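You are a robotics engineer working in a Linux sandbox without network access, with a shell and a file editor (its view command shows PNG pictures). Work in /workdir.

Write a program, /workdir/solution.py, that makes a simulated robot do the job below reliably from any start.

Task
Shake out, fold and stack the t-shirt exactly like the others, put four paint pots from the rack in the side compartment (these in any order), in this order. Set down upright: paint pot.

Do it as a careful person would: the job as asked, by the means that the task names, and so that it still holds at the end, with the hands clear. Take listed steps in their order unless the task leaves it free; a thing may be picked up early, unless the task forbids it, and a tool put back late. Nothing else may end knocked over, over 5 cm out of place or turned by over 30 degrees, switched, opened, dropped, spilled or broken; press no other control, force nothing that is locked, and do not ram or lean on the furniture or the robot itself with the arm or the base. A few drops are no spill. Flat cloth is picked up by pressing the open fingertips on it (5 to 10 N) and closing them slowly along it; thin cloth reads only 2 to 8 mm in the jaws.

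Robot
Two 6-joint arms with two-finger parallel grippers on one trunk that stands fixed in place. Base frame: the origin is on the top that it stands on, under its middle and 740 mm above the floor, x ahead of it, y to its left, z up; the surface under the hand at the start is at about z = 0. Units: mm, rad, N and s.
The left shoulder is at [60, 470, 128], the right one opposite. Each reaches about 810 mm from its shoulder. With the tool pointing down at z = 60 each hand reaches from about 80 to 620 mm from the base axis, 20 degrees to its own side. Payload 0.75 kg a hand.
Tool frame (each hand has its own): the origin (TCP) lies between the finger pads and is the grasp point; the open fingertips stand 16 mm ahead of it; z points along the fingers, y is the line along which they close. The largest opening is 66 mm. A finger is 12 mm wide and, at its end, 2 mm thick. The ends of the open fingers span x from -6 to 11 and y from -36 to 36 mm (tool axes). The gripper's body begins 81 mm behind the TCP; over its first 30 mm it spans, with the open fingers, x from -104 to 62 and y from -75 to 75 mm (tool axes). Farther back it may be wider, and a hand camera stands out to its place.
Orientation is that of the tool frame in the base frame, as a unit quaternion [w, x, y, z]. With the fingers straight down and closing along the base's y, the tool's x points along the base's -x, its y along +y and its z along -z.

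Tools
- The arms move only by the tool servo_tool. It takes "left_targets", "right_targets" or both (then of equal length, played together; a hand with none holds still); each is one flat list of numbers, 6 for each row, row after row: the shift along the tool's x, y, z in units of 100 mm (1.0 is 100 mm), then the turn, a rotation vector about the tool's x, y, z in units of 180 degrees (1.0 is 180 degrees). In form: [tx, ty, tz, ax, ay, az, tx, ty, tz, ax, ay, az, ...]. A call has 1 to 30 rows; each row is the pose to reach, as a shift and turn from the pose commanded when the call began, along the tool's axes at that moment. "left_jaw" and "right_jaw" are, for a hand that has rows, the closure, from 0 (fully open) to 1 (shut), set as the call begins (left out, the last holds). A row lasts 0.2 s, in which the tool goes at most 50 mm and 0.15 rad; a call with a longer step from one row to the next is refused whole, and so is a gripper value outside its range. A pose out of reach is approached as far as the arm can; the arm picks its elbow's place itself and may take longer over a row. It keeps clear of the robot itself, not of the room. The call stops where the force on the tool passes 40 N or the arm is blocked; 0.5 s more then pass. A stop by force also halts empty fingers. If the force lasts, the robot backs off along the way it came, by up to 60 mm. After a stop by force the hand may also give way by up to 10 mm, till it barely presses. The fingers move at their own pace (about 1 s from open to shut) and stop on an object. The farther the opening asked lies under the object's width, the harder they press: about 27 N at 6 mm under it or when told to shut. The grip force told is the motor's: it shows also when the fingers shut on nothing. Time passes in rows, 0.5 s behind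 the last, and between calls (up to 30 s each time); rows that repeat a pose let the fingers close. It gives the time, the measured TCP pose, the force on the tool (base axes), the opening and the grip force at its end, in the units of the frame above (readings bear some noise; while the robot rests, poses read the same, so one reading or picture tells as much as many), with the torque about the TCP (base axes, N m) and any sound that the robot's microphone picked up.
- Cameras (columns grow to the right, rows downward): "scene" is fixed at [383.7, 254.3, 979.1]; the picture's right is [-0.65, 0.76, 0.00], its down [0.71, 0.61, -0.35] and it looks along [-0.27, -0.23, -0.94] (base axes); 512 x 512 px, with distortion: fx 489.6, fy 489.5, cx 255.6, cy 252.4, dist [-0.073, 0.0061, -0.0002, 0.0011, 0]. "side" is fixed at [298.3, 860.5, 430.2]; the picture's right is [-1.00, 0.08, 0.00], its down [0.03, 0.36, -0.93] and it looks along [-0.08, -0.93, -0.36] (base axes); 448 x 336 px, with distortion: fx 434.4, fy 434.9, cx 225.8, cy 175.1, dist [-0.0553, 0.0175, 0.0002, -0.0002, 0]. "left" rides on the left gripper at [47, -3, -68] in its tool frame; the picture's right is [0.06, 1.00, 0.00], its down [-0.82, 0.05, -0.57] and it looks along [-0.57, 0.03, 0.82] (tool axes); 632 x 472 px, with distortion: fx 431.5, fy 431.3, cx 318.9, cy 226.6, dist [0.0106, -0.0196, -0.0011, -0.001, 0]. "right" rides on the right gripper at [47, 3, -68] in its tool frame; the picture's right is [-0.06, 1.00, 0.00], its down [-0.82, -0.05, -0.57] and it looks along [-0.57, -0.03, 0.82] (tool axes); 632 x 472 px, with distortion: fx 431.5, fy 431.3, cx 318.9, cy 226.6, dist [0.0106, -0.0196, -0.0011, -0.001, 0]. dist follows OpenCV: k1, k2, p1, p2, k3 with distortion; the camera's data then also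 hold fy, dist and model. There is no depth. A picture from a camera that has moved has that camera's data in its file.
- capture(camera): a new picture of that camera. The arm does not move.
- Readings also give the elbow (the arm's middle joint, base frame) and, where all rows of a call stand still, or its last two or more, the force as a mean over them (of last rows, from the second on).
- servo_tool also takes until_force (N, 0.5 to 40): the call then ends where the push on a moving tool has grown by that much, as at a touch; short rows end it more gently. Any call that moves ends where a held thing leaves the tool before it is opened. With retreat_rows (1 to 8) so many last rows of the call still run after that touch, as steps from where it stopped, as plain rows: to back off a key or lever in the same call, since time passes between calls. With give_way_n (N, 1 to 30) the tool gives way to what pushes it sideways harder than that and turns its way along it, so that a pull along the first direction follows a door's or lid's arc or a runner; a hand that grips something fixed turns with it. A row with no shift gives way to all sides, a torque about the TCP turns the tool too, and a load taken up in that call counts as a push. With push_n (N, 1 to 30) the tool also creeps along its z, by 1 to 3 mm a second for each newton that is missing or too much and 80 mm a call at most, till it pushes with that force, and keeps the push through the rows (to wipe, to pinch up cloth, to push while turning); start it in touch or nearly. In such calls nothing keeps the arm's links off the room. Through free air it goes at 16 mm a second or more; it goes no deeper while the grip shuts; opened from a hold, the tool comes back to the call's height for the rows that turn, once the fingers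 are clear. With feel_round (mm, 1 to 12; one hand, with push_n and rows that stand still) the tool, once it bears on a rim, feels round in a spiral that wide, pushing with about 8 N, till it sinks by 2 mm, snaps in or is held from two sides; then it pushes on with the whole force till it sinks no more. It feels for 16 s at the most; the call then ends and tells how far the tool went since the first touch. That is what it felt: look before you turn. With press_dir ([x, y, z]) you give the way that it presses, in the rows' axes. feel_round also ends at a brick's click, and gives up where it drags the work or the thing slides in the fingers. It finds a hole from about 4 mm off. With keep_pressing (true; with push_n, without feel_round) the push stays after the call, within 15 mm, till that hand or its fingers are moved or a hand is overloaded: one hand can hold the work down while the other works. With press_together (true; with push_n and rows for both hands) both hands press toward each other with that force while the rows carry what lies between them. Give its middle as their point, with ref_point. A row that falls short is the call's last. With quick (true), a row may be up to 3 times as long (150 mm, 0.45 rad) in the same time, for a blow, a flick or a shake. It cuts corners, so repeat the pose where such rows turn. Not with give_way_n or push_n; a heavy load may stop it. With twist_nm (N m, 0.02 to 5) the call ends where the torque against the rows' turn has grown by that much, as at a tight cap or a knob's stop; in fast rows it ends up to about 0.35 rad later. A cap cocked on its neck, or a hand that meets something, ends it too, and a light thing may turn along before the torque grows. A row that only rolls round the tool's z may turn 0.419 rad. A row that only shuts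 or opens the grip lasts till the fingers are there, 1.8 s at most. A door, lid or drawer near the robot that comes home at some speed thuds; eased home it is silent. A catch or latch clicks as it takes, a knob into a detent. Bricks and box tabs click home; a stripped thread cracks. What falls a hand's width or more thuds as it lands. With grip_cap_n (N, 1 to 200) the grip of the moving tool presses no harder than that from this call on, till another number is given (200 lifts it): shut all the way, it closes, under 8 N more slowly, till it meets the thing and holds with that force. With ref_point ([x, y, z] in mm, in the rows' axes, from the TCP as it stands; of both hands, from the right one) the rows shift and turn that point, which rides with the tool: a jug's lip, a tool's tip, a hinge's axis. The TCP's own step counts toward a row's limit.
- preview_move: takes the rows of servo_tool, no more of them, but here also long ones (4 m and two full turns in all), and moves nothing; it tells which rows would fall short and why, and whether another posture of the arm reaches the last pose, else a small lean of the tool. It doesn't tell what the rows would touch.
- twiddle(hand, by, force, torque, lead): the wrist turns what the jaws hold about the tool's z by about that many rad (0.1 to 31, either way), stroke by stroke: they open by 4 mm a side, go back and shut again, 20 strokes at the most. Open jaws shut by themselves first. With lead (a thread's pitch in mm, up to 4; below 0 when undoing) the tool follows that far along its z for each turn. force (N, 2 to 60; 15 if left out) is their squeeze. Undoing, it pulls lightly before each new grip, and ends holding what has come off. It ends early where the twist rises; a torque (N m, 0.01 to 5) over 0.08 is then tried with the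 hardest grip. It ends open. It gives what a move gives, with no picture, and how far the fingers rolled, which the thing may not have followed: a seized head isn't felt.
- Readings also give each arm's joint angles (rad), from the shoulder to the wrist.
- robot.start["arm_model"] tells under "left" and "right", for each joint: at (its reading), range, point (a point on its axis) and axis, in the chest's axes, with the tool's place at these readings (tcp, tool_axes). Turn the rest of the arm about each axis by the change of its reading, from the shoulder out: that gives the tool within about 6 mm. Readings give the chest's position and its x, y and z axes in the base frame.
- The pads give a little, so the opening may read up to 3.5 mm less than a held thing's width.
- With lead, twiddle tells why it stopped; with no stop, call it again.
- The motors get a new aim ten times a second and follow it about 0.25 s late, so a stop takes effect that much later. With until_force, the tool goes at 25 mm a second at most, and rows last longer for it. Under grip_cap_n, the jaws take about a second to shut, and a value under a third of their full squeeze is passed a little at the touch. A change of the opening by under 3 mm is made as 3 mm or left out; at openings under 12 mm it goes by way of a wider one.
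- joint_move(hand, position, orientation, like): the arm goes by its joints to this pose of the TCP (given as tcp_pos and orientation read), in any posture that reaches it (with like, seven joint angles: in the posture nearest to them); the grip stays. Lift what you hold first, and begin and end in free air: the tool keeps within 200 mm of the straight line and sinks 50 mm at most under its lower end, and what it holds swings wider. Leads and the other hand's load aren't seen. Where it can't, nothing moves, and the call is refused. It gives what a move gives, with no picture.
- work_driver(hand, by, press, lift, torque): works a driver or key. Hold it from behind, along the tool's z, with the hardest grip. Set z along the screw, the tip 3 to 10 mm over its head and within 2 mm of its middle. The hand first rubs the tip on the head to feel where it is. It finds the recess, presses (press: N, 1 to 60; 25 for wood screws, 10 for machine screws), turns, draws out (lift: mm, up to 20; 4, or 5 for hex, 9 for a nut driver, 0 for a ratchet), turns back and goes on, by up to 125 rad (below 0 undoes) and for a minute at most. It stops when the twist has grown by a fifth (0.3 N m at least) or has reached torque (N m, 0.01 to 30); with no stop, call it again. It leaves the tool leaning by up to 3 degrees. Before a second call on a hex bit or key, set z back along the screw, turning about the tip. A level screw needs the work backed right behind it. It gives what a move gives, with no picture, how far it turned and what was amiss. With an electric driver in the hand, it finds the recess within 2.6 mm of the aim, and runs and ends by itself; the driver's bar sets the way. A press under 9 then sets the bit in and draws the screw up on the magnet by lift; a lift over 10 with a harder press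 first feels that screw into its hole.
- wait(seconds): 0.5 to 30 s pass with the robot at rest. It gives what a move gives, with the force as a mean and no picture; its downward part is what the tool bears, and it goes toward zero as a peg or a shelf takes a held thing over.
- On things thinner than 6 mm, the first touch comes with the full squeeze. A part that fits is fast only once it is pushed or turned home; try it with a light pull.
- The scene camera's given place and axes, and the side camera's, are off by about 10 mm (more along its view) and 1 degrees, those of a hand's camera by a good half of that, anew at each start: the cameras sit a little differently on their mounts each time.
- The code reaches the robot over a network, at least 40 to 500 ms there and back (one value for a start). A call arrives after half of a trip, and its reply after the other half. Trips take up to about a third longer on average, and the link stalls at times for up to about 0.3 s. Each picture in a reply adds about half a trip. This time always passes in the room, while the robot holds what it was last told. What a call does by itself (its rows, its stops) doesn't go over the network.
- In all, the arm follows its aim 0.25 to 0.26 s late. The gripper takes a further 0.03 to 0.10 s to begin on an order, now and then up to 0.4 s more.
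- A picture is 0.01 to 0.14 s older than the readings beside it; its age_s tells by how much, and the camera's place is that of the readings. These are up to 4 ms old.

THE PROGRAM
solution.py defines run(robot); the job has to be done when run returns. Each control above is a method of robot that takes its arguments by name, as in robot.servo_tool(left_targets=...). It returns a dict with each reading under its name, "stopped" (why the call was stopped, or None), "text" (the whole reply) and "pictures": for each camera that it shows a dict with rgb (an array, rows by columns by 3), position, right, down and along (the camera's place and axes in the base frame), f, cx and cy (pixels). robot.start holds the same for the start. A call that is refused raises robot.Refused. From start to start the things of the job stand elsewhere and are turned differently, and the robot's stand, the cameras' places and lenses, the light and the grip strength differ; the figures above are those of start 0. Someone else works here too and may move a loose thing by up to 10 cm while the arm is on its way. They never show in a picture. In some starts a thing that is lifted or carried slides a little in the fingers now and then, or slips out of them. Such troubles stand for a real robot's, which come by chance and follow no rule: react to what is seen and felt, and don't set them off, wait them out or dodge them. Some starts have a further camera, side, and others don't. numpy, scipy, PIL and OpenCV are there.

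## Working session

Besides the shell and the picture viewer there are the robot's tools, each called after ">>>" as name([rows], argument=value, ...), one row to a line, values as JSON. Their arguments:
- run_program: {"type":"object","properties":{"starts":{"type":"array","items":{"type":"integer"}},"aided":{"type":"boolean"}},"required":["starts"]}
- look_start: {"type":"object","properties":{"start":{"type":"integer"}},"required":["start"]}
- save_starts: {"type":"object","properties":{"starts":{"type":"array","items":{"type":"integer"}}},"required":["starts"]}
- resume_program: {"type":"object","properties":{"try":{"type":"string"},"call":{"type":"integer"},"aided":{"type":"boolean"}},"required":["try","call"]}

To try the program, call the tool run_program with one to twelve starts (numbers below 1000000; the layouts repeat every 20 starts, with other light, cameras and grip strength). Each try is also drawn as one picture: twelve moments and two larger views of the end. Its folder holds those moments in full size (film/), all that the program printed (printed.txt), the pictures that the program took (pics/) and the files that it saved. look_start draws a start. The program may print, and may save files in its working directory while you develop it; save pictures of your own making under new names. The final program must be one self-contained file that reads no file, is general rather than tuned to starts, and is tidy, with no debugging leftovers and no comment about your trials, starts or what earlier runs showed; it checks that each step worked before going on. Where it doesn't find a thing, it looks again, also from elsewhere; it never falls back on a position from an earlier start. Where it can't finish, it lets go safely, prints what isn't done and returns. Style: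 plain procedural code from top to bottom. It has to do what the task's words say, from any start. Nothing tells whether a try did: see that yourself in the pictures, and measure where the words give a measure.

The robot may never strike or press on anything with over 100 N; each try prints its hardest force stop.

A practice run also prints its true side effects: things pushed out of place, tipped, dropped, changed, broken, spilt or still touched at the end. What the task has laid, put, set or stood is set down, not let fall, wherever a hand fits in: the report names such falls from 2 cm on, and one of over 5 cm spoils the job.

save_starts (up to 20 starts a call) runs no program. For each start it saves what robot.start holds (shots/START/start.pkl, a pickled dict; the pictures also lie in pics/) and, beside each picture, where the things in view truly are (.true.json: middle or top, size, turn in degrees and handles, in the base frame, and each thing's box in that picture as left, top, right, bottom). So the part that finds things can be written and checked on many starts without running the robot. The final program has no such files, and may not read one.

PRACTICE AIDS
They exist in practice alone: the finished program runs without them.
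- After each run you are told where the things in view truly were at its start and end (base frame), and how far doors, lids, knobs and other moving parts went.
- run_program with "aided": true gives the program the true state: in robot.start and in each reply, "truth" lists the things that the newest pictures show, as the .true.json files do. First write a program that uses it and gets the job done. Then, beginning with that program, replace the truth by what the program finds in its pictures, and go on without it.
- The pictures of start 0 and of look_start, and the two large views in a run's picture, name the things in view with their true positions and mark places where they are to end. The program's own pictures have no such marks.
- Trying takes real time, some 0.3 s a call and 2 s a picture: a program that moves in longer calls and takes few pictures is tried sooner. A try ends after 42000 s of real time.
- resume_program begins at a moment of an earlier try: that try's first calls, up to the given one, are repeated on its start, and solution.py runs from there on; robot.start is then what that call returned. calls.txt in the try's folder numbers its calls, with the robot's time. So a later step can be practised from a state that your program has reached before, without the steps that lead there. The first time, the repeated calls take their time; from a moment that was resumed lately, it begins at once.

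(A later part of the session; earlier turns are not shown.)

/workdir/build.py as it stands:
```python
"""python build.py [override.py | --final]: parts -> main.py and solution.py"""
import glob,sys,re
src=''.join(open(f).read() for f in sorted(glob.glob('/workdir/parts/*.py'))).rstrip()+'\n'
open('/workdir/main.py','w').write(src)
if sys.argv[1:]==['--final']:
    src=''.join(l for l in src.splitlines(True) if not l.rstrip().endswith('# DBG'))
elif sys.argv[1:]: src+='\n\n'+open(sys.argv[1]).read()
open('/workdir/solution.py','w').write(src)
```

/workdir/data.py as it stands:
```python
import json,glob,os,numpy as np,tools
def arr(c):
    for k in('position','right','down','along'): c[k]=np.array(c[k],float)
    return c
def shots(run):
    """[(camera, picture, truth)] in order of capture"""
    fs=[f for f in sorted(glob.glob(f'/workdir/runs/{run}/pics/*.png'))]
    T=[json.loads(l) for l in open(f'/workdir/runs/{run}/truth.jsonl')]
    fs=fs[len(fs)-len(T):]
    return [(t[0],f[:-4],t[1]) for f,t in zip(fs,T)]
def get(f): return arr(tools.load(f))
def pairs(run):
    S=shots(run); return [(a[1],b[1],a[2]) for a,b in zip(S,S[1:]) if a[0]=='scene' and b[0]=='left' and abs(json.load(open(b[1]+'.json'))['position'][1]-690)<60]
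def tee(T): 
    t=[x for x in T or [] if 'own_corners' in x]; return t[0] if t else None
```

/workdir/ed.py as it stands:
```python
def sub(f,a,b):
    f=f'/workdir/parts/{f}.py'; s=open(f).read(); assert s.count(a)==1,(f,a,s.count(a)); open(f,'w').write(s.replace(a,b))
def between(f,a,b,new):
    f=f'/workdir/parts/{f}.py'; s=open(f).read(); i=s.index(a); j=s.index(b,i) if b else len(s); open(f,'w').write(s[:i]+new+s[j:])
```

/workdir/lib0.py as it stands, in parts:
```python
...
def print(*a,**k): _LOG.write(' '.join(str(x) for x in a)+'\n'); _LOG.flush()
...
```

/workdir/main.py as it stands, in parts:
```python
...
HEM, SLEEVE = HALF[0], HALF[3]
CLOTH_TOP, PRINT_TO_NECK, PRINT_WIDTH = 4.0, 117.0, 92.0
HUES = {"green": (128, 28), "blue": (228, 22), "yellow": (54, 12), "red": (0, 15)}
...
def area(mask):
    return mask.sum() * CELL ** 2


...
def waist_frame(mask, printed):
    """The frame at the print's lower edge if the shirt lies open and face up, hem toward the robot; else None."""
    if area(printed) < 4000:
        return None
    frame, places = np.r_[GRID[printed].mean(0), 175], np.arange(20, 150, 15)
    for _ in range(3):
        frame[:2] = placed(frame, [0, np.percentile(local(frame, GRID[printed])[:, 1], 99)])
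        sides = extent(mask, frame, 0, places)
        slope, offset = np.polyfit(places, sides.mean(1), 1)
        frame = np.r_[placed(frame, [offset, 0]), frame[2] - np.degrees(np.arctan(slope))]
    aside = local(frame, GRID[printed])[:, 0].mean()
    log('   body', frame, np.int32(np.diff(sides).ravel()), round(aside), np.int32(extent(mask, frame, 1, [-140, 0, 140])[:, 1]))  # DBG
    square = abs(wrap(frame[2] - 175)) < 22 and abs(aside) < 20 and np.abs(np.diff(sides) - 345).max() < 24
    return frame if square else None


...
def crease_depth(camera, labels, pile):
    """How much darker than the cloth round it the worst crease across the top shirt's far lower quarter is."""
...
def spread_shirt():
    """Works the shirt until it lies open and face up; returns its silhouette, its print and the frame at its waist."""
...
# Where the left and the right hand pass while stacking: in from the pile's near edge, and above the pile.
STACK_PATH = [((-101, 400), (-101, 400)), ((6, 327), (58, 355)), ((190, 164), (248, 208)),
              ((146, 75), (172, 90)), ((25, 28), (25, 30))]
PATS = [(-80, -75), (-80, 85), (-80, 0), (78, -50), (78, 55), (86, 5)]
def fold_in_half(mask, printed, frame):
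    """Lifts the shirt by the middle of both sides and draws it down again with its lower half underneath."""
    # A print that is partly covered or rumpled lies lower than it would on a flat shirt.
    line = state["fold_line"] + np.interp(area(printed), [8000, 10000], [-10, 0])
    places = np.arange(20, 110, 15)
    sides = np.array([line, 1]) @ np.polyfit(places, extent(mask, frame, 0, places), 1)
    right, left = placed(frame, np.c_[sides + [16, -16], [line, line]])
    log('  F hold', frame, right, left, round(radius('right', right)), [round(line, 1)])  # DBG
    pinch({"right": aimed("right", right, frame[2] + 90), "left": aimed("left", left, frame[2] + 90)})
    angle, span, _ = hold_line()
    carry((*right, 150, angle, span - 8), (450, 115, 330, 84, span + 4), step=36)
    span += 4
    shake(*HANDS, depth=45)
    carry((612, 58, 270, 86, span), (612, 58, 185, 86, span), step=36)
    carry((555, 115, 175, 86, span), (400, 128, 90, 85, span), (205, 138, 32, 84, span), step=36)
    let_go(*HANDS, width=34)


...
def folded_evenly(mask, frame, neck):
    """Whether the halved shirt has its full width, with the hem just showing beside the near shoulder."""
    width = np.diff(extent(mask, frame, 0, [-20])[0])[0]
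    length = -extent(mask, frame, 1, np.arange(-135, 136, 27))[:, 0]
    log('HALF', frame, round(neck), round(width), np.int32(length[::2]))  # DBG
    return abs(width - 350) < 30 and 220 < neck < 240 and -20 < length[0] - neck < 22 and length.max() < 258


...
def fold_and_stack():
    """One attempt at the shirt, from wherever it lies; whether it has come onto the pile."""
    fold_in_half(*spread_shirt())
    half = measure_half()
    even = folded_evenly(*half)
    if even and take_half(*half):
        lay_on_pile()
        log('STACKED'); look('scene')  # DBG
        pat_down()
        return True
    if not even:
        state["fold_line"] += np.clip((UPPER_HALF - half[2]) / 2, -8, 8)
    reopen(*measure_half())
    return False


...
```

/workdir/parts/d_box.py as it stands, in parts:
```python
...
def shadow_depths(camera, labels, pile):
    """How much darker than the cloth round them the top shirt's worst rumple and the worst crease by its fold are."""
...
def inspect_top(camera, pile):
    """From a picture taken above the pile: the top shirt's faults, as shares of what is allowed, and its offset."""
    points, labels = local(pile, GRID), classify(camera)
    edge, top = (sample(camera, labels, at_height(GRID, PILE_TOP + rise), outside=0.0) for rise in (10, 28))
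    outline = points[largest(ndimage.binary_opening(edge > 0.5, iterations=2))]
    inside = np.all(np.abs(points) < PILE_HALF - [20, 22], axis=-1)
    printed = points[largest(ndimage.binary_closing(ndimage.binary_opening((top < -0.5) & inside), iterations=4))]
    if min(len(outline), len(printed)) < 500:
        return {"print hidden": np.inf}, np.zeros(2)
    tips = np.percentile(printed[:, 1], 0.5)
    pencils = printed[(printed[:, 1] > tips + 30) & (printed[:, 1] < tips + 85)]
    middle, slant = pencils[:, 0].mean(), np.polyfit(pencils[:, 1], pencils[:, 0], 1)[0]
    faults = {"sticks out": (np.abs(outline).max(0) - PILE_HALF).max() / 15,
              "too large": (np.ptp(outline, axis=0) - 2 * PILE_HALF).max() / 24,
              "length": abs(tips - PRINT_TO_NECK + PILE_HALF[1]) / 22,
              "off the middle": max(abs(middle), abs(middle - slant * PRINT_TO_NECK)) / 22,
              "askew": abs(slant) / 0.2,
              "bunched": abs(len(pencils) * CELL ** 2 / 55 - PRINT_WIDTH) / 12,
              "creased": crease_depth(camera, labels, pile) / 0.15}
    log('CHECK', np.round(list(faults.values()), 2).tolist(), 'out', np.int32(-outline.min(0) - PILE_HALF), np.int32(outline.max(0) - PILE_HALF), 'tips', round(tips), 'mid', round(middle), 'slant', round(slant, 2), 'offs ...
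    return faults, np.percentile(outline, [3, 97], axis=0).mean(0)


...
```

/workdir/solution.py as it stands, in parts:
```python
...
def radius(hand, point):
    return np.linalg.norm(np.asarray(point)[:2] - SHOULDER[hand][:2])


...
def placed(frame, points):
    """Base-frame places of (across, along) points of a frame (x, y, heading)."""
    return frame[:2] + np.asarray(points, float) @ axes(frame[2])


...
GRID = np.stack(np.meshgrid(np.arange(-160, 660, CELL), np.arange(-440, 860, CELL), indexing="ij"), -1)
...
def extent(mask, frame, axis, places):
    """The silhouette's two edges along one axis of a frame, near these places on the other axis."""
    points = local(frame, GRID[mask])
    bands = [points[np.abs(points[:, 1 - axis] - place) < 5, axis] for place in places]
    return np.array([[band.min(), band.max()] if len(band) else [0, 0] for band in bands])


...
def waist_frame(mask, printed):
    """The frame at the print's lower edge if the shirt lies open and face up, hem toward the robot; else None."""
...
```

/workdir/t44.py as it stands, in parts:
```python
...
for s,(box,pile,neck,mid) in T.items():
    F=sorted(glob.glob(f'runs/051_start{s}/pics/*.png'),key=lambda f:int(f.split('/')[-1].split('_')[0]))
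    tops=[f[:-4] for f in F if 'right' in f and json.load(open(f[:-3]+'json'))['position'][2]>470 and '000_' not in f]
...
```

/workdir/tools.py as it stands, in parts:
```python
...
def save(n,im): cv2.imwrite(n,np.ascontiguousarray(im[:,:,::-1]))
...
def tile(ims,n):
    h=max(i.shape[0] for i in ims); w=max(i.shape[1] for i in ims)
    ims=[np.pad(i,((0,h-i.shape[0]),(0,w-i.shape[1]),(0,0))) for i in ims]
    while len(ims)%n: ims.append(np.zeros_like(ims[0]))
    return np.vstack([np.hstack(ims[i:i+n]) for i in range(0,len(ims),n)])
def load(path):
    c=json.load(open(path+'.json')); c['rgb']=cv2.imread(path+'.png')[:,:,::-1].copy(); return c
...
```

```bash
cd /workdir && python - <<'EOF'
from ed import *
sub('d_box','''    faults = {"sticks out"''','''    rumple, crease = shadow_depths(camera, labels, pile)
    faults = {"sticks out"''')
sub('d_box','''              "creased": crease_depth(camera, labels, pile) / 0.15}''','''              "rumpled": rumple / 0.108,
              "creased": crease / 0.15}''')
sub('c_shirt','area(printed) < 4000','area(printed) < 2200')
sub('h_fold','''STACK_PATH = [((-101, 400), (-101, 400)), ((6, 327), (58, 355)), ((190, 164), (248, 208)),
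              ((146, 75), (172, 90)), ((25, 28), (25, 30))]''','''STACK_PATH = [((-99, 400), (-99, 400)), ((8, 327), (63, 355)), ((192, 164), (253, 208)),
              ((147, 75), (174, 90)), ((25, 28), (25, 30))]''')
sub('h_fold','-20 < length[0] - neck < 22','-19 < length[0] - neck < 16')
sub('h_fold','''    fold_in_half(*spread_shirt())
''','''    mask, printed, waist = spread_shirt()
    fold_in_half(mask, printed, waist)
''')
sub('h_fold','''    if not even:
''','''    if not even and area(printed) > 0.9 * PRINT_AREA:
''')
sub('h_fold','np.interp(area(printed), [8000, 10000], [-10, 0])','np.interp(area(printed) / PRINT_AREA, [0.8, 1], [-8, 0])')
sub('c_shirt','CLOTH_TOP, PRINT_TO_NECK, PRINT_WIDTH = 4.0, 117.0, 92.0','CLOTH_TOP, PRINT_TO_NECK, PRINT_WIDTH, PRINT_AREA = 4.0, 117.0, 92.0, 10000.0')
EOF
python build.py --final; python lint.py
cat > t49.py <<'EOF'
import pickle,numpy as np,cv2,time,solution as M
rng=np.random.default_rng(0); R=[]
for o in pickle.load(open('tops5.pkl','rb')):
    cam=o['cam']; f,_=M.inspect_top(cam,o['P'])
    noisy={**cam,'rgb':np.clip(cam['rgb']*0.7+rng.normal(0,4,cam['rgb'].shape),0,255).astype(np.uint8)}; g,_=M.inspect_top(noisy,o['P'])
    R.append((round(f['rumpled'],2),round(g['rumpled'],2),round(f['creased'],2),round(g['creased'],2),o['s'],o['final']))
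for r in sorted(R)[::-1]: print(*r)
EOF
python t49.py
```

```text
unused top: ['run'] dups []
[]
2.18 1.89 0.46 0.61 132 True
1.8 1.6 4.01 4.0 129 False
1.12 1.07 0.34 0.46 139 False
0.97 0.9 0.47 0.65 127 True
0.75 0.81 0.52 0.65 120 True
0.73 0.66 0.38 0.56 117 True
0.71 0.69 0.58 0.66 133 False
0.7 0.71 0.4 0.55 124 True
0.7 0.58 0.3 0.45 123 True
0.67 0.63 0.38 0.51 119 True
0.67 0.59 0.32 0.43 113 False
0.65 0.66 0.33 0.5 129 True
0.65 0.63 0.42 0.56 126 False
0.62 0.63 0.37 0.5 112 True
0.61 0.59 0.57 0.7 133 False
0.6 0.61 0.42 0.59 120 False
0.6 0.57 0.36 0.44 128 True
0.59 0.59 0.3 0.45 131 False
0.59 0.57 0.38 0.52 133 True
0.59 0.49 0.44 0.57 118 False
0.58 0.51 0.51 0.63 125 True
0.57 0.47 0.34 0.56 114 True
0.55 0.64 0.33 0.47 130 True
0.55 0.53 0.36 0.52 115 True
0.53 0.58 0.32 0.46 149 True
0.52 0.46 0.36 0.59 126 True
0.52 0.43 0.28 0.43 122 True
0.49 0.49 0.28 0.47 123 False
0.49 0.42 0.36 0.6 121 True
0.47 0.5 0.38 0.51 116 False
0.47 0.48 0.39 0.56 116 True
0.47 0.47 0.3 0.46 131 True
0.46 0.42 0.36 0.53 124 False
0.44 0.35 0.38 0.54 113 False
0.42 0.39 0.3 0.49 113 True
0.41 0.43 0.48 0.55 112 False
0.41 0.43 0.35 0.54 118 True
0.39 0.34 0.33 0.48 139 True
```

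```bash
cd /workdir && python - <<'EOF'
from ed import *
sub('d_box','rumple / 0.108','rumple / 0.1')
EOF
python build.py --final; python lint.py; diff final_051.py solution.py
python - <<'EOF'
import glob,pickle,numpy as np,solution as M
sh=M.GRID.shape[:2]; un=lambda b:np.unpackbits(b)[:sh[0]*sh[1]].reshape(sh)>0
for f in sorted(glob.glob('seq_05*_*.pkl')):
    o=pickle.load(open(f,'rb'))
    for i,a in enumerate(o):
        mask=un(a['mask']); w=M.waist_frame(mask,un(a['printed']))
        if w is not None and a['kind']!='F':
            places=np.arange(20,110,15); sides=np.array([-9,1])@np.polyfit(places,M.extent(mask,w,0,places),1); r,l=M.placed(w,np.c_[sides+[16,-16],[-9,-9]])
            print(f,a['n'],o[i-1]['kind'],a['note'],np.int32(w),np.int32(r),np.int32(l),round(M.radius('right',r)))
EOF
cp solution.py final_052.py; rm -rf parts_052; cp -r parts parts_052
```

```text
unused top: ['run'] dups []
[]
171c171
< CLOTH_TOP, PRINT_TO_NECK, PRINT_WIDTH = 4.0, 117.0, 92.0
---
> CLOTH_TOP, PRINT_TO_NECK, PRINT_WIDTH, PRINT_AREA = 4.0, 117.0, 92.0, 10000.0
358c358
<     if area(printed) < 4000:
---
>     if area(printed) < 2200:
476,479c476,479
< def crease_depth(camera, labels, pile):
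<     """How much darker than the cloth round it the worst crease across the top shirt's far lower quarter is."""
<     points = np.stack(np.meshgrid(np.arange(0, 160, CELL), np.arange(-20, 160, CELL), indexing="ij"), -1)
<     points = at_height(placed(pile, points), PILE_TOP + 23)
---
> def shadow_depths(camera, labels, pile):
>     """How much darker than the cloth round them the top shirt's worst rumple and the worst crease by its fold are."""
>     steps = np.arange(-160, 160, CELL)
>     points = at_height(placed(pile, np.stack(np.meshgrid(steps, steps, indexing="ij"), -1)), PILE_TOP + 23)
482,483c482,485
<     shade = np.where(cloth, ndimage.grey_closing(light, size=(1, 7)) - light, 0)
<     return ndimage.uniform_filter(ndimage.maximum_filter(shade, (1, 3)), (13, 1), mode="constant").max()
---
>     spots, lines = (np.where(cloth, ndimage.grey_closing(light, size=size) - light, 0) for size in ((7, 7), (1, 7)))
>     lines = ndimage.maximum_filter(lines[steps >= 0][:, steps >= -20], (1, 3))
>     return (ndimage.uniform_filter(spots, 13).max() - np.median(spots[cloth]),
>             ndimage.uniform_filter(lines, (13, 1), mode="constant").max())
497a500
>     rumple, crease = shadow_depths(camera, labels, pile)
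504c507,508
<               "creased": crease_depth(camera, labels, pile) / 0.15}
---
>               "rumpled": rumple / 0.1,
>               "creased": crease / 0.15}
1098,1099c1102,1103
< STACK_PATH = [((-101, 400), (-101, 400)), ((6, 327), (58, 355)), ((190, 164), (248, 208)),
<               ((146, 75), (172, 90)), ((25, 28), (25, 30))]
---
> STACK_PATH = [((-99, 400), (-99, 400)), ((8, 327), (63, 355)), ((192, 164), (253, 208)),
>               ((147, 75), (174, 90)), ((25, 28), (25, 30))]
1106c1110
<     line = state["fold_line"] + np.interp(area(printed), [8000, 10000], [-10, 0])
---
>     line = state["fold_line"] + np.interp(area(printed) / PRINT_AREA, [0.8, 1], [-8, 0])
1133c1137
<     return abs(width - 350) < 30 and 220 < neck < 240 and -20 < length[0] - neck < 22 and length.max() < 258
---
>     return abs(width - 350) < 30 and 220 < neck < 240 and -19 < length[0] - neck < 16 and length.max() < 258
1210c1214,1215
<     fold_in_half(*spread_shirt())
---
>     mask, printed, waist = spread_shirt()
>     fold_in_half(mask, printed, waist)
1217c1222
<     if not even:
---
>     if not even and area(printed) > 0.9 * PRINT_AREA:
seq_050_116.pkl 102 shoulders open a129 p4.0 [440 356 162] [401 206] [497 503] 758
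seq_050_118.pkl 345 shoulders open a127 p2.9 [425 315 164] [391 162] [477 465] 714
seq_050_120.pkl 98 shoulders open a137 p3.6 [432 319 162] [393 168] [488 466] 720
seq_050_129.pkl 377 shoulders open a134 p3.0 [428 319 179] [436 168] [438 471] 741
seq_051_121.pkl 101 shoulders open a123 p2.5 [445 328 162] [409 176] [499 473] 735
seq_051_122.pkl 112 shoulders open a127 p3.3 [416 308 164] [383 160] [467 454] 709
seq_051_131.pkl 111 shoulders open a127 p3.3 [432 292 167] [407 138] [475 442] 700
seq_051_131.pkl 270 shoulders open a126 p3.9 [419 287 169] [400 131] [455 438] 691
seq_051_131.pkl 935 shoulders open a127 p3.3 [421 300 169] [400 146] [459 452] 704
seq_051_131.pkl 1006 shoulders open a138 p3.5 [426 284 167] [399 126] [471 437] 686
seq_051_149.pkl 153 shoulders open a137 p2.7 [428 326 164] [394 175] [480 477] 727
```

>>> run_program(starts=[134,135,136,137,138,140,144,145,146,147,151,152], aided=false)

```text
start 134: the program ran to its end; ended at 1332 s after 698 calls; force stops 0; side effects: none; picture: runs/052_start134/film.png
truly, at the start (base frame, mm): teal t-shirt middle [315.0, 345.0, 30.0], its own corners (two of the hem, then the upper outer ends) [[278.0, 416.0, 2.0], [287.0, 333.0, 5.0], [244.0, 296.0, 1.0], [344.0, 445.0, 1.0]], the middle of its top edge [364.0, 256.0, 9.0], 17% lying open; paint pot middle [151.0, -190.0, 30.0], turned 92.0 degrees; side compartment top [385.0, -10.0, 4.0], turned 83.0 degrees; paint pot middle [144.0, -10.0, 30.0], turned 92.0 degrees; paint pot middle [149.0, -130.0, 30.0], turned 92.0 degrees; paint pot middle [146.0, -70.0, 30.0], turned 92.0 degrees; folded t-shirt middle [369.0, -182.0, 35.0], turned 84.0 degrees; gift box middle [371.0, -135.0, 15.0], turned 83.0 degrees; folded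 t-shirt middle [363.0, -178.0, 14.0], turned 83.0 degrees; rack middle [148.0, -100.0, 5.0], turned 92.0 degrees
truly, at the end (base frame, mm): teal t-shirt middle [382.0, -187.0, 56.0], its own corners (two of the hem, then the upper outer ends) [[276.0, -159.0, 47.0], [268.0, -97.0, 47.0], [359.0, -214.0, 59.0], [377.0, -145.0, 47.0]], the middle of its top edge [266.0, -184.0, 58.0], 29% lying open; paint pot middle [432.0, -16.0, 28.0], turned -3.0 degrees; side compartment top [385.0, -10.0, 4.0], turned 84.0 degrees; paint pot middle [382.0, -10.0, 28.0], turned -3.0 degrees; paint pot middle [332.0, -6.0, 28.0], turned -3.0 degrees; paint pot middle [280.0, 1.0, 28.0], turned -2.0 degrees; folded t-shirt middle [370.0, -181.0, 35.0], turned 84.0 degrees; folded t-shirt middle [363.0, -178.0, 14.0], turned 83.0 degrees; gift box middle [371.0, -135.0, 15.0], turned 84.0 degrees; rack middle [146.0, -109.0, 5.0], turned 91.0 degrees
Trying again: the t-shirt does not lie neatly on the pile (rumpled)
Trying again: the t-shirt does not lie neatly on the pile (rumpled)
The t-shirt is stacked and the four pots are in the side compartment.

start 135: the program ran to its end; ended at 895 s after 447 calls; force stops 0; side effects: none; picture: runs/052_start135/film.png
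truly, at the start (base frame, mm): teal t-shirt middle [327.0, 339.0, 30.0], its own corners (two of the hem, then the upper outer ends) [[396.0, 297.0, 2.0], [345.0, 363.0, 5.0], [361.0, 418.0, 1.0], [355.0, 238.0, 1.0]], the middle of its top edge [239.0, 389.0, 9.0], 17% lying open; paint pot middle [143.0, -188.0, 30.0], turned 84.0 degrees; side compartment top [367.0, -26.0, 4.0], turned 90.0 degrees; paint pot middle [156.0, -69.0, 30.0], turned 84.0 degrees; paint pot middle [163.0, -9.0, 30.0], turned 84.0 degrees; paint pot middle [150.0, -129.0, 30.0], turned 84.0 degrees; folded t-shirt middle [371.0, -198.0, 35.0], turned 91.0 degrees; gift box middle [368.0, -151.0, 15.0], turned 90.0 degrees; folded t-shirt middle [365.0, -200.0, 14.0], turned 90.0 degrees; rack middle [153.0, -99.0, 5.0], turned 84.0 degrees
truly, at the end (base frame, mm): teal t-shirt middle [368.0, -197.0, 57.0], its own corners (two of the hem, then the upper outer ends) [[256.0, -197.0, 47.0], [259.0, -138.0, 47.0], [385.0, -229.0, 59.0], [347.0, -162.0, 46.0]], the middle of its top edge [247.0, -185.0, 51.0], 27% lying open; paint pot middle [411.0, -25.0, 28.0], turned -5.0 degrees; side compartment top [367.0, -25.0, 4.0], turned 90.0 degrees; paint pot middle [362.0, -28.0, 28.0], turned -5.0 degrees; paint pot middle [312.0, -27.0, 28.0], turned -6.0 degrees; paint pot middle [261.0, -27.0, 28.0], turned -5.0 degrees; folded t-shirt middle [372.0, -197.0, 35.0], turned 91.0 degrees; folded t-shirt middle [366.0, -199.0, 14.0], turned 89.0 degrees; gift box middle [368.0, -151.0, 15.0], turned 90.0 degrees; rack middle [152.0, -109.0, 5.0], turned 84.0 degrees
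Trying again: the fingers missed a layer
The t-shirt is stacked and the four pots are in the side compartment.

start 136: the program ran to its end; ended at 595 s after 340 calls; force stops 0; side effects: none; picture: runs/052_start136/film.png
truly, at the start (base frame, mm): teal t-shirt middle [326.0, 343.0, 30.0], its own corners (two of the hem, then the upper outer ends) [[404.0, 361.0, 2.0], [322.0, 374.0, 5.0], [296.0, 425.0, 1.0], [416.0, 291.0, 1.0]], the middle of its top edge [228.0, 319.0, 9.0], 18% lying open; paint pot middle [164.0, -191.0, 30.0], turned 92.0 degrees; side compartment top [363.0, 3.0, 4.0], turned 94.0 degrees; paint pot middle [158.0, -11.0, 30.0], turned 92.0 degrees; paint pot middle [160.0, -71.0, 30.0], turned 92.0 degrees; paint pot middle [162.0, -131.0, 30.0], turned 92.0 degrees; folded t-shirt middle [378.0, -168.0, 35.0], turned 94.0 degrees; folded t-shirt middle [368.0, -173.0, 14.0], turned 93.0 degrees; gift box middle [371.0, -122.0, 15.0], turned 94.0 degrees; rack middle [161.0, -101.0, 5.0], turned 92.0 degrees
truly, at the end (base frame, mm): teal t-shirt middle [383.0, -169.0, 57.0], its own corners (two of the hem, then the upper outer ends) [[296.0, -163.0, 47.0], [258.0, -83.0, 37.0], [416.0, -169.0, 63.0], [361.0, -144.0, 48.0]], the middle of its top edge [267.0, -167.0, 58.0], 28% lying open; paint pot middle [406.0, 10.0, 28.0], turned 7.0 degrees; side compartment top [358.0, 5.0, 4.0], turned 95.0 degrees; paint pot middle [355.0, 5.0, 28.0], turned 7.0 degrees; paint pot middle [303.0, 0.0, 28.0], turned 7.0 degrees; paint pot middle [254.0, -2.0, 28.0], turned 7.0 degrees; folded t-shirt middle [376.0, -167.0, 35.0], turned 95.0 degrees; folded t-shirt middle [366.0, -173.0, 14.0], turned 94.0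 degrees; gift box middle [368.0, -120.0, 15.0], turned 95.0 degrees; rack middle [157.0, -112.0, 5.0], turned 91.0 degrees
The t-shirt is stacked and the four pots are in the side compartment.

start 137: the program ran to its end; ended at 2528 s after 1526 calls; force stops 1, the hardest at 67 N; side effects: none; picture: runs/052_start137/film.png
truly, at the start (base frame, mm): teal t-shirt middle [322.0, 346.0, 30.0], its own corners (two of the hem, then the upper outer ends) [[371.0, 410.0, 2.0], [300.0, 367.0, 5.0], [248.0, 390.0, 1.0], [426.0, 363.0, 1.0]], the middle of its top edge [262.0, 265.0, 9.0], 18% lying open; paint pot middle [155.0, -50.0, 30.0], turned 90.0 degrees; side compartment top [355.0, 1.0, 4.0], turned 92.0 degrees; paint pot middle [155.0, -170.0, 30.0], turned 90.0 degrees; paint pot middle [155.0, 10.0, 30.0], turned 90.0 degrees; paint pot middle [155.0, -110.0, 30.0], turned 90.0 degrees; folded t-shirt middle [364.0, -171.0, 35.0], turned 92.0 degrees; gift box middle [359.0, -125.0, 15.0], turned 92.0 degrees; folded t-shirt middle [356.0, -175.0, 14.0], turned 91.0 degrees; rack middle [155.0, -80.0, 5.0], turned 90.0 degrees
truly, at the end (base frame, mm): teal t-shirt middle [412.0, 385.0, 9.0], its own corners (two of the hem, then the upper outer ends) [[232.0, 548.0, 2.0], [202.0, 223.0, 10.0], [497.0, 144.0, 16.0], [460.0, 524.0, 23.0]], the middle of its top edge [404.0, 359.0, 2.0], 62% lying open; paint pot middle [396.0, -13.0, 28.0], turned 47.0 degrees; side compartment top [342.0, -19.0, 4.0], turned 92.0 degrees; paint pot middle [344.0, -13.0, 28.0], turned 46.0 degrees; paint pot middle [297.0, -16.0, 28.0], turned 45.0 degrees; paint pot middle [248.0, -20.0, 28.0], turned 46.0 degrees; folded t-shirt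 middle [352.0, -190.0, 35.0], turned 93.0 degrees; folded t-shirt middle [343.0, -194.0, 14.0], turned 91.0 degrees; gift box middle [346.0, -144.0, 15.0], turned 92.0 degrees
Trying again: the fingers did not catch the cloth
Trying again: the t-shirt does not lie neatly on the pile (off the middle)
Trying again: the t-shirt does not lie neatly on the pile (rumpled)
Trying again: stopped in row 4 (right hand): the held thing left the tool; the commanded pose is now the measured one
Trying again: the fingers did not catch the cloth
Trying again: the fingers did not catch the cloth
Trying again: a pose was out of reach
Trying again: a pose was out of reach
Trying again: the fingers did not catch the cloth
Trying again: a pose was out of reach
Trying again: the fingers did not catch the cloth
Trying again: the fingers did not catch the cloth
Trying again: the fingers did not catch the cloth
Trying again: the fingers did not catch the cloth
Trying again: a pose was out of reach
Trying again: the fingers did not catch the cloth
Trying again: a pose was out of reach
Trying again: a pose was out of reach
Trying again: the fingers did not catch the cloth
Trying again: the fingers did not catch the cloth
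Trying again: a pose was out of reach
Trying again: stopped in row 2 (right hand): the force on the tool passed its limit at 67 N (the readings are from after the stop); the commanded pose is now the measured one
Trying again: the fingers did not catch the cloth
Trying again: a pose was out of reach
Trying again: the fingers did not catch the cloth
Trying again: a pose was out of reach
Trying again: a pose was out of reach
Trying again: a pose was out of reach
Trying again: a pose was out of reach
Trying again: the fingers did not catch the cloth
Not done: the t-shirt is not folded and stacked

start 138: the program ran to its end; ended at 1720 s after 960 calls; force stops 0; side effects: none; picture: runs/052_start138/film.png
truly, at the start (base frame, mm): teal t-shirt middle [313.0, 339.0, 30.0], its own corners (two of the hem, then the upper outer ends) [[235.0, 356.0, 2.0], [304.0, 310.0, 5.0], [306.0, 253.0, 1.0], [254.0, 425.0, 1.0]], the middle of its top edge [413.0, 319.0, 9.0], 18% lying open; paint pot middle [139.0, -170.0, 30.0], turned 87.0 degrees; side compartment top [366.0, -2.0, 4.0], turned 89.0 degrees; paint pot middle [145.0, -50.0, 30.0], turned 87.0 degrees; paint pot middle [148.0, 10.0, 30.0], turned 87.0 degrees; paint pot middle [142.0, -110.0, 30.0], turned 87.0 degrees; folded t-shirt middle [366.0, -174.0, 35.0], turned 89.0 degrees; gift box middle [363.0, -127.0, 15.0], turned 89.0 degrees; folded t-shirt middle [360.0, -174.0, 14.0], turned 88.0 degrees; rack middle [144.0, -80.0, 5.0], turned 87.0 degrees
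truly, at the end (base frame, mm): teal t-shirt middle [372.0, -177.0, 58.0], its own corners (two of the hem, then the upper outer ends) [[264.0, -169.0, 47.0], [272.0, -117.0, 47.0], [346.0, -188.0, 57.0], [402.0, -141.0, 46.0]], the middle of its top edge [249.0, -193.0, 57.0], 27% lying open; paint pot middle [403.0, -4.0, 28.0], turned -9.0 degrees; side compartment top [366.0, -1.0, 4.0], turned 89.0 degrees; paint pot middle [352.0, -2.0, 28.0], turned -6.0 degrees; paint pot middle [304.0, -2.0, 28.0], turned -7.0 degrees; paint pot middle [252.0, -2.0, 28.0], turned -5.0 degrees; folded t-shirt middle [366.0, -173.0, 35.0], turned 89.0 degrees; folded t-shirt middle [360.0, -174.0, 14.0], turned 88.0 degrees; gift box middle [363.0, -126.0, 15.0], turned 89.0 degrees
Trying again: the t-shirt does not lie neatly on the pile (off the middle)
Trying again: the t-shirt does not lie neatly on the pile (sticks out)
The t-shirt is stacked and the four pots are in the side compartment.

start 140: the program ran to its end; ended at 353 s after 210 calls; force stops 0; side effects: none; picture: runs/052_start140/film.png
truly, at the start (base frame, mm): teal t-shirt middle [325.0, 336.0, 30.0], its own corners (two of the hem, then the upper outer ends) [[371.0, 270.0, 2.0], [352.0, 351.0, 5.0], [390.0, 394.0, 1.0], [310.0, 232.0, 1.0]], the middle of its top edge [266.0, 418.0, 9.0], 18% lying open; paint pot middle [151.0, -168.0, 30.0], turned 85.0 degrees; side compartment top [376.0, -11.0, 4.0], turned 88.0 degrees; paint pot middle [166.0, 12.0, 30.0], turned 85.0 degrees; paint pot middle [161.0, -48.0, 30.0], turned 85.0 degrees; paint pot middle [156.0, -108.0, 30.0], turned 85.0 degrees; folded t-shirt middle [374.0, -183.0, 35.0], turned 89.0 degrees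; gift box middle [372.0, -136.0, 15.0], turned 88.0 degrees; folded t-shirt middle [368.0, -183.0, 14.0], turned 87.0 degrees; rack middle [158.0, -78.0, 5.0], turned 85.0 degrees
truly, at the end (base frame, mm): teal t-shirt middle [387.0, -181.0, 58.0], its own corners (two of the hem, then the upper outer ends) [[272.0, -182.0, 47.0], [279.0, -136.0, 47.0], [397.0, -187.0, 66.0], [387.0, -144.0, 48.0]], the middle of its top edge [269.0, -191.0, 57.0], 26% lying open; paint pot middle [426.0, -11.0, 28.0], turned -9.0 degrees; side compartment top [376.0, -11.0, 4.0], turned 88.0 degrees; paint pot middle [377.0, -8.0, 28.0], turned -6.0 degrees; paint pot middle [326.0, -8.0, 28.0], turned -6.0 degrees; paint pot middle [274.0, -7.0, 28.0], turned -6.0 degrees; folded t-shirt middle [374.0, -183.0, 35.0], turned 89.0 degrees; folded t-shirt middle [368.0, -183.0, 14.0], turned 87.0 degrees; gift box middle [372.0, -136.0, 15.0], turned 88.0 degrees
The t-shirt is stacked and the four pots are in the side compartment.

start 144: the program ran to its end; ended at 1011 s after 551 calls; force stops 0; side effects: none; picture: runs/052_start144/film.png
truly, at the start (base frame, mm): teal t-shirt middle [325.0, 335.0, 30.0], its own corners (two of the hem, then the upper outer ends) [[365.0, 266.0, 2.0], [353.0, 348.0, 5.0], [394.0, 387.0, 1.0], [301.0, 234.0, 1.0]], the middle of its top edge [273.0, 422.0, 9.0], 17% lying open; paint pot middle [136.0, -56.0, 30.0], turned 92.0 degrees; side compartment top [358.0, -6.0, 4.0], turned 96.0 degrees; paint pot middle [138.0, -116.0, 30.0], turned 92.0 degrees; paint pot middle [134.0, 4.0, 30.0], turned 92.0 degrees; paint pot middle [140.0, -176.0, 30.0], turned 92.0 degrees; folded t-shirt middle [379.0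, -177.0, 35.0], turned 96.0 degrees; gift box middle [370.0, -131.0, 15.0], turned 96.0 degrees; folded t-shirt middle [369.0, -184.0, 14.0], turned 95.0 degrees; rack middle [137.0, -86.0, 5.0], turned 92.0 degrees
truly, at the end (base frame, mm): teal t-shirt middle [406.0, -189.0, 60.0], its own corners (two of the hem, then the upper outer ends) [[356.0, -144.0, 47.0], [317.0, -160.0, 47.0], [395.0, -219.0, 76.0], [427.0, -165.0, 51.0]], the middle of its top edge [280.0, -210.0, 50.0], 27% lying open; paint pot middle [404.0, -1.0, 28.0], turned 10.0 degrees; side compartment top [356.0, -9.0, 4.0], turned 96.0 degrees; paint pot middle [353.0, -9.0, 28.0], turned 7.0 degrees; paint pot middle [305.0, -14.0, 28.0], turned 7.0 degrees; paint pot middle [256.0, -18.0, 28.0], turned 8.0 degrees; folded t-shirt middle [378.0, -179.0, 35.0], turned 97.0 degrees; folded t-shirt middle [368.0, -187.0, 14.0], turned 95.0 degrees; gift box middle [369.0, -133.0, 15.0], turned 96.0 degrees
Trying again: the t-shirt does not lie neatly on the pile (rumpled)
The t-shirt is stacked and the four pots are in the side compartment.

start 145: the program ran to its end; ended at 454 s after 274 calls; force stops 0; side effects: none; picture: runs/052_start145/film.png
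truly, at the start (base frame, mm): teal t-shirt middle [324.0, 345.0, 30.0], its own corners (two of the hem, then the upper outer ends) [[391.0, 389.0, 2.0], [310.0, 372.0, 5.0], [269.0, 411.0, 1.0], [427.0, 327.0, 1.0]], the middle of its top edge [240.0, 288.0, 9.0], 17% lying open; paint pot middle [154.0, -123.0, 30.0], turned 96.0 degrees; side compartment top [365.0, 5.0, 4.0], turned 90.0 degrees; paint pot middle [159.0, -182.0, 30.0], turned 96.0 degrees; paint pot middle [148.0, -63.0, 30.0], turned 96.0 degrees; paint pot middle [142.0, -3.0, 30.0], turned 96.0 degrees; folded t-shirt middle [369.0, -167.0, 35.0], turned 91.0 degrees; gift box middle [365.0, -120.0, 15.0], turned 90.0 degrees; folded t-shirt middle [363.0, -169.0, 14.0], turned 89.0 degrees; rack middle [151.0, -93.0, 5.0], turned 96.0 degrees
truly, at the end (base frame, mm): teal t-shirt middle [379.0, -169.0, 55.0], its own corners (two of the hem, then the upper outer ends) [[264.0, -181.0, 47.0], [250.0, -97.0, 44.0], [361.0, -182.0, 61.0], [378.0, -138.0, 46.0]], the middle of its top edge [265.0, -184.0, 57.0], 30% lying open; paint pot middle [418.0, 10.0, 28.0], turned 8.0 degrees; side compartment top [365.0, 5.0, 4.0], turned 90.0 degrees; paint pot middle [362.0, 5.0, 28.0], turned 7.0 degrees; paint pot middle [310.0, 4.0, 28.0], turned 7.0 degrees; paint pot middle [262.0, 3.0, 28.0], turned 7.0 degrees; folded t-shirt middle [369.0, -167.0, 35.0], turned 91.0 degrees; folded t-shirt middle [363.0, -169.0, 14.0], turned 89.0 degrees; gift box middle [365.0, -120.0, 15.0], turned 90.0 degrees; rack middle [147.0, -101.0, 5.0], turned 95.0 degrees
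The t-shirt is stacked and the four pots are in the side compartment.

start 146: the program ran to its end; ended at 558 s after 307 calls; force stops 0; side effects: none; picture: runs/052_start146/film.png
truly, at the start (base frame, mm): teal t-shirt middle [318.0, 333.0, 30.0], its own corners (two of the hem, then the upper outer ends) [[272.0, 268.0, 2.0], [341.0, 314.0, 5.0], [395.0, 293.0, 1.0], [216.0, 312.0, 1.0]], the middle of its top edge [375.0, 418.0, 9.0], 17% lying open; paint pot middle [138.0, -172.0, 30.0], turned 87.0 degrees; side compartment top [362.0, -26.0, 4.0], turned 89.0 degrees; paint pot middle [148.0, 8.0, 30.0], turned 87.0 degrees; paint pot middle [145.0, -52.0, 30.0], turned 87.0 degrees; paint pot middle [141.0, -112.0, 30.0], turned 87.0 degrees; folded t-shirt middle [362.0, -199.0, 35.0], turned 89.0 degrees; gift box middle [360.0, -152.0, 15.0], turned 89.0 degrees; folded t-shirt middle [356.0, -199.0, 14.0], turned 88.0 degrees; rack middle [143.0, -82.0, 5.0], turned 87.0 degrees
truly, at the end (base frame, mm): teal t-shirt middle [367.0, -197.0, 58.0], its own corners (two of the hem, then the upper outer ends) [[248.0, -204.0, 47.0], [266.0, -135.0, 47.0], [384.0, -207.0, 65.0], [360.0, -151.0, 46.0]], the middle of its top edge [250.0, -191.0, 55.0], 27% lying open; paint pot middle [405.0, -28.0, 28.0], turned -6.0 degrees; side compartment top [362.0, -26.0, 4.0], turned 89.0 degrees; paint pot middle [353.0, -26.0, 28.0], turned -6.0 degrees; paint pot middle [305.0, -26.0, 28.0], turned -6.0 degrees; paint pot middle [257.0, -25.0, 28.0], turned -5.0 degrees; folded t-shirt middle [363.0, -198.0, 35.0], turned 89.0 degrees; folded t-shirt middle [357.0, -199.0, 14.0], turned 88.0 degrees; gift box middle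 [360.0, -151.0, 15.0], turned 89.0 degrees
The t-shirt is stacked and the four pots are in the side compartment.

start 147: the program ran to its end; ended at 440 s after 279 calls; force stops 0; side effects: none; picture: runs/052_start147/film.png
truly, at the start (base frame, mm): teal t-shirt middle [317.0, 334.0, 30.0], its own corners (two of the hem, then the upper outer ends) [[256.0, 281.0, 2.0], [334.0, 309.0, 5.0], [381.0, 277.0, 1.0], [212.0, 337.0, 1.0]], the middle of its top edge [391.0, 402.0, 9.0], 17% lying open; paint pot middle [150.0, -54.0, 30.0], turned 91.0 degrees; side compartment top [365.0, -19.0, 4.0], turned 87.0 degrees; paint pot middle [152.0, -174.0, 30.0], turned 91.0 degrees; paint pot middle [149.0, 6.0, 30.0], turned 91.0 degrees; paint pot middle [151.0, -114.0, 30.0], turned 91.0 degrees; folded t-shirt middle [360.0, -191.0, 35.0], turned 88.0 degrees; gift box middle [359.0, -144.0, 15.0], turned 87.0 degrees; folded t-shirt middle [354.0, -191.0, 14.0], turned 87.0 degrees; rack middle [150.0, -84.0, 5.0], turned 91.0 degrees
truly, at the end (base frame, mm): teal t-shirt middle [380.0, -197.0, 58.0], its own corners (two of the hem, then the upper outer ends) [[318.0, -177.0, 47.0], [282.0, -155.0, 47.0], [358.0, -224.0, 56.0], [363.0, -166.0, 46.0]], the middle of its top edge [251.0, -191.0, 50.0], 27% lying open; paint pot middle [408.0, -21.0, 28.0], turned -2.0 degrees; side compartment top [365.0, -19.0, 4.0], turned 87.0 degrees; paint pot middle [359.0, -20.0, 28.0], turned -1.0 degrees; paint pot middle [310.0, -18.0, 28.0], turned -3.0 degrees; paint pot middle [259.0, -14.0, 28.0], turned -3.0 degrees; folded t-shirt middle [361.0, -191.0, 35.0], turned 88.0 degrees; folded t-shirt middle [354.0, -191.0,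 14.0], turned 87.0 degrees; gift box middle [359.0, -144.0, 15.0], turned 87.0 degrees
The t-shirt is stacked and the four pots are in the side compartment.

start 151: the program ran to its end; ended at 479 s after 270 calls; force stops 0; side effects: none; picture: runs/052_start151/film.png
truly, at the start (base frame, mm): teal t-shirt middle [325.0, 344.0, 30.0], its own corners (two of the hem, then the upper outer ends) [[399.0, 375.0, 2.0], [316.0, 373.0, 5.0], [282.0, 419.0, 1.0], [423.0, 308.0, 1.0]], the middle of its top edge [233.0, 304.0, 9.0], 17% lying open; paint pot middle [155.0, -170.0, 30.0], turned 90.0 degrees; side compartment top [380.0, -23.0, 4.0], turned 89.0 degrees; paint pot middle [155.0, 10.0, 30.0], turned 90.0 degrees; paint pot middle [155.0, -50.0, 30.0], turned 90.0 degrees; paint pot middle [155.0, -110.0, 30.0], turned 90.0 degrees; gift box middle [378.0, -148.0, 15.0], turned 89.0 degrees; folded t-shirt middle [381.0, -195.0, 35.0], turned 90.0 degrees; folded t-shirt middle [375.0, -196.0, 14.0], turned 88.0 degrees; rack middle [155.0, -80.0, 5.0], turned 90.0 degrees
truly, at the end (base frame, mm): teal t-shirt middle [387.0, -195.0, 57.0], its own corners (two of the hem, then the upper outer ends) [[281.0, -233.0, 47.0], [283.0, -174.0, 55.0], [351.0, -233.0, 54.0], [401.0, -172.0, 52.0]], the middle of its top edge [261.0, -201.0, 48.0], 27% lying open; paint pot middle [425.0, -22.0, 28.0], turned -2.0 degrees; side compartment top [380.0, -22.0, 4.0], turned 89.0 degrees; paint pot middle [371.0, -21.0, 28.0], turned -2.0 degrees; paint pot middle [325.0, -19.0, 28.0], turned -3.0 degrees; paint pot middle [275.0, -21.0, 28.0], turned -6.0 degrees; folded t-shirt middle [381.0, -194.0, 35.0], turned 90.0 degrees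; folded t-shirt middle [375.0, -195.0, 14.0], turned 88.0 degrees; gift box middle [378.0, -148.0, 15.0], turned 89.0 degrees
The t-shirt is stacked and the four pots are in the side compartment.

start 152: the program ran to its end; ended at 1451 s after 736 calls; force stops 0; side effects: none; picture: runs/052_start152/film.png
truly, at the start (base frame, mm): teal t-shirt middle [324.0, 346.0, 30.0], its own corners (two of the hem, then the upper outer ends) [[386.0, 396.0, 2.0], [307.0, 371.0, 5.0], [262.0, 406.0, 1.0], [428.0, 338.0, 1.0]], the middle of its top edge [246.0, 281.0, 9.0], 17% lying open; paint pot middle [158.0, 5.0, 30.0], turned 91.0 degrees; side compartment top [362.0, -4.0, 4.0], turned 94.0 degrees; paint pot middle [160.0, -115.0, 30.0], turned 91.0 degrees; paint pot middle [160.0, -175.0, 30.0], turned 91.0 degrees; paint pot middle [159.0, -55.0, 30.0], turned 91.0 degrees; folded t-shirt middle [379.0, -175.0, 35.0], turned 95.0 degrees; gift box middle [371.0, -129.0, 15.0], turned 94.0 degrees; folded t-shirt middle [369.0, -181.0, 14.0], turned 94.0 degrees; rack middle [159.0, -85.0, 5.0], turned 91.0 degrees
truly, at the end (base frame, mm): teal t-shirt middle [377.0, -181.0, 56.0], its own corners (two of the hem, then the upper outer ends) [[264.0, -218.0, 47.0], [255.0, -140.0, 47.0], [389.0, -203.0, 55.0], [354.0, -151.0, 46.0]], the middle of its top edge [260.0, -194.0, 53.0], 29% lying open; paint pot middle [389.0, -3.0, 28.0], turned 52.0 degrees; side compartment top [339.0, -10.0, 4.0], turned 97.0 degrees; paint pot middle [337.0, -11.0, 28.0], turned 53.0 degrees; paint pot middle [286.0, -16.0, 28.0], turned 54.0 degrees; paint pot middle [240.0, -21.0, 28.0], turned 10.0 degrees; folded t-shirt middle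 [364.0, -180.0, 35.0], turned 98.0 degrees; folded t-shirt middle [354.0, -189.0, 14.0], turned 96.0 degrees; gift box middle [354.0, -135.0, 15.0], turned 97.0 degrees
Trying again: the t-shirt does not lie neatly on the pile (off the middle)
Trying again: the t-shirt does not lie neatly on the pile (creased)
The t-shirt is stacked and the four pots are in the side compartment.
```

```bash
cd /workdir
export OMP_NUM_THREADS=1 OPENBLAS_NUM_THREADS=1
python - <<'EOF'
s=open('t44.py').read()
a=s.index('T={'); b=s.index('A=[]')
s=s[:a]+'''T={134:((371,-135,84),(370,-181,84),(266,-184),(382,-187)),135:((368,-151,90),(372,-197,91),(247,-185),(368,-197)),
136:((368,-120,95),(376,-167,95),(267,-167),(383,-169)),137:((359,-125,92),(364,-171,92),(0,0),(0,0)),
138:((363,-126,89),(366,-173,89),(249,-193),(372,-177)),140:((372,-136,88),(374,-183,89),(269,-191),(387,-181)),
144:((369,-133,96),(378,-179,97),(280,-210),(406,-189)),145:((365,-120,90),(369,-167,91),(265,-184),(379,-169)),
146:((360,-151,89),(363,-198,89),(250,-191),(367,-197)),147:((359,-144,87),(361,-191,88),(251,-191),(380,-197)),
151:((378,-148,89),(381,-194,90),(261,-201),(387,-195)),152:((354,-135,97),(364,-180,98),(260,-194),(377,-181))}
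'''+s[b:]
s=s.replace('final_051','final_052').replace('runs/051','runs/052')
open('t50.py','w').write(s)
EOF
sed -i 's/final_051/final_052/' t45.py
(python t50.py > c2.txt 2>&1 &); python t45.py 052 137; python -c "
import pickle
from tools import tile,save
save('v/d.png',tile([o['im'] for o in pickle.load(open('seq_052_137.pkl','rb'))],9))"; sleep 45; cat c2.txt
```

```text
137 47 draw1 draw2 draw2 draw2 draw2 draw2 draw2 draw2 draw2 side shoul F half draw2 shoul F half half F half draw2 shoul side shoul draw2 F half half F half half F half half F half half F half half F half half F half half F
134 redone beyond pile near/collar [13  0] far/fold [11  1] size [239 244] [0.88 1.01 0.83 0.09 0.01 0.1  1.15 0.42]
134 redone beyond pile near/collar [6 4] far/fold [-2 -1] size [219 247] [0.46 0.2  0.42 0.08 0.07 0.01 1.05 0.44]
134 final beyond pile near/collar [3 0] far/fold [6 8] size [224 252] [0.6  0.42 0.66 0.53 0.16 0.12 0.66 0.47] true neck [  13 -103] mid [ 4 12]
135 final beyond pile near/collar [ 4 12] far/fold [ 4 -8] size [224 248] [0.8  0.38 0.41 0.3  0.3  0.1  0.43 0.34] true neck [ -14 -124] mid [ 0 -3]
136 final beyond pile near/collar [ 5 -1] far/fold [4 2] size [225 244] [0.34 0.42 0.01 0.16 0.01 0.14 0.55 0.41] true neck [  -9 -108] mid [2 6]
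137 redone beyond pile near/collar [-2  1] far/fold [ 11 -12] size [223 232] [0.75 0.36 0.19 1.61 0.14 0.17 0.75 1.32]
137 final beyond pile near/collar [ 1 14] far/fold [  5 -12] size [221 245] [0.99 0.29 0.22 0.77 0.2  0.19 1.26 0.28] true neck [-183 -357] mid [-183 -357]
138 redone beyond pile near/collar [13  0] far/fold [ 5 -7] size [233 235] [0.88 0.79 0.4  1.13 0.84 0.18 0.65 0.51]
138 redone beyond pile near/collar [ 1 -1] far/fold [ 4 15] size [220 258] [1.04 0.61 0.4  0.46 0.56 0.05 0.71 0.39]
138 final beyond pile near/collar [0 6] far/fold [1 3] size [215 253] [0.45 0.41 0.19 0.44 0.68 0.12 0.81 0.43] true neck [  22 -116] mid [3 6]
140 final beyond pile near/collar [1 2] far/fold [-7  6] size [208 252] [0.44 0.36 0.28 0.68 0.18 0.22 0.79 0.4 ] true neck [   9 -104] mid [-2 12]
144 redone beyond pile near/collar [10 -4] far/fold [ 2 -1] size [227 237] [0.71 0.54 0.54 0.65 0.   0.09 1.21 0.35]
144 final beyond pile near/collar [-7 -3] far/fold [15  6] size [223 247] [1.02 0.34 0.45 0.96 0.41 0.22 0.71 0.43] true neck [  18 -101] mid [13 26]
145 final beyond pile near/collar [9 3] far/fold [7 5] size [232 252] [0.63 0.71 0.58 0.52 0.42 0.14 0.81 0.29] true neck [  15 -104] mid [2 9]
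146 final beyond pile near/collar [ 5 10] far/fold [ 0 -6] size [220 247] [0.67 0.25 0.17 0.12 0.2  0.06 0.75 0.38] true neck [  -5 -113] mid [-1  3]
147 final beyond pile near/collar [-1 -4] far/fold [-2 10] size [211 250] [0.7  0.26 0.21 0.26 0.32 0.37 0.49 0.38] true neck [   3 -109] mid [ 5 19]
151 final beyond pile near/collar [5 2] far/fold [ 3 -3] size [223 242] [0.34 0.35 0.31 0.41 0.59 0.1  0.54 0.37] true neck [   6 -120] mid [1 6]
152 redone beyond pile near/collar [-1  8] far/fold [11  1] size [224 253] [0.75 0.41 0.51 1.08 0.5  0.17 0.79 0.44]
152 redone beyond pile near/collar [ 7 -8] far/fold [-3 -5] size [218 230] [0.47 0.13 0.57 0.23 0.01 0.1  1.99 2.6 ]
152 final beyond pile near/collar [7 2] far/fold [6 3] size [229 250] [0.51 0.61 0.34 0.14 0.07 0.1  0.54 0.36] true neck [   0 -104] mid [ 2 12]
```

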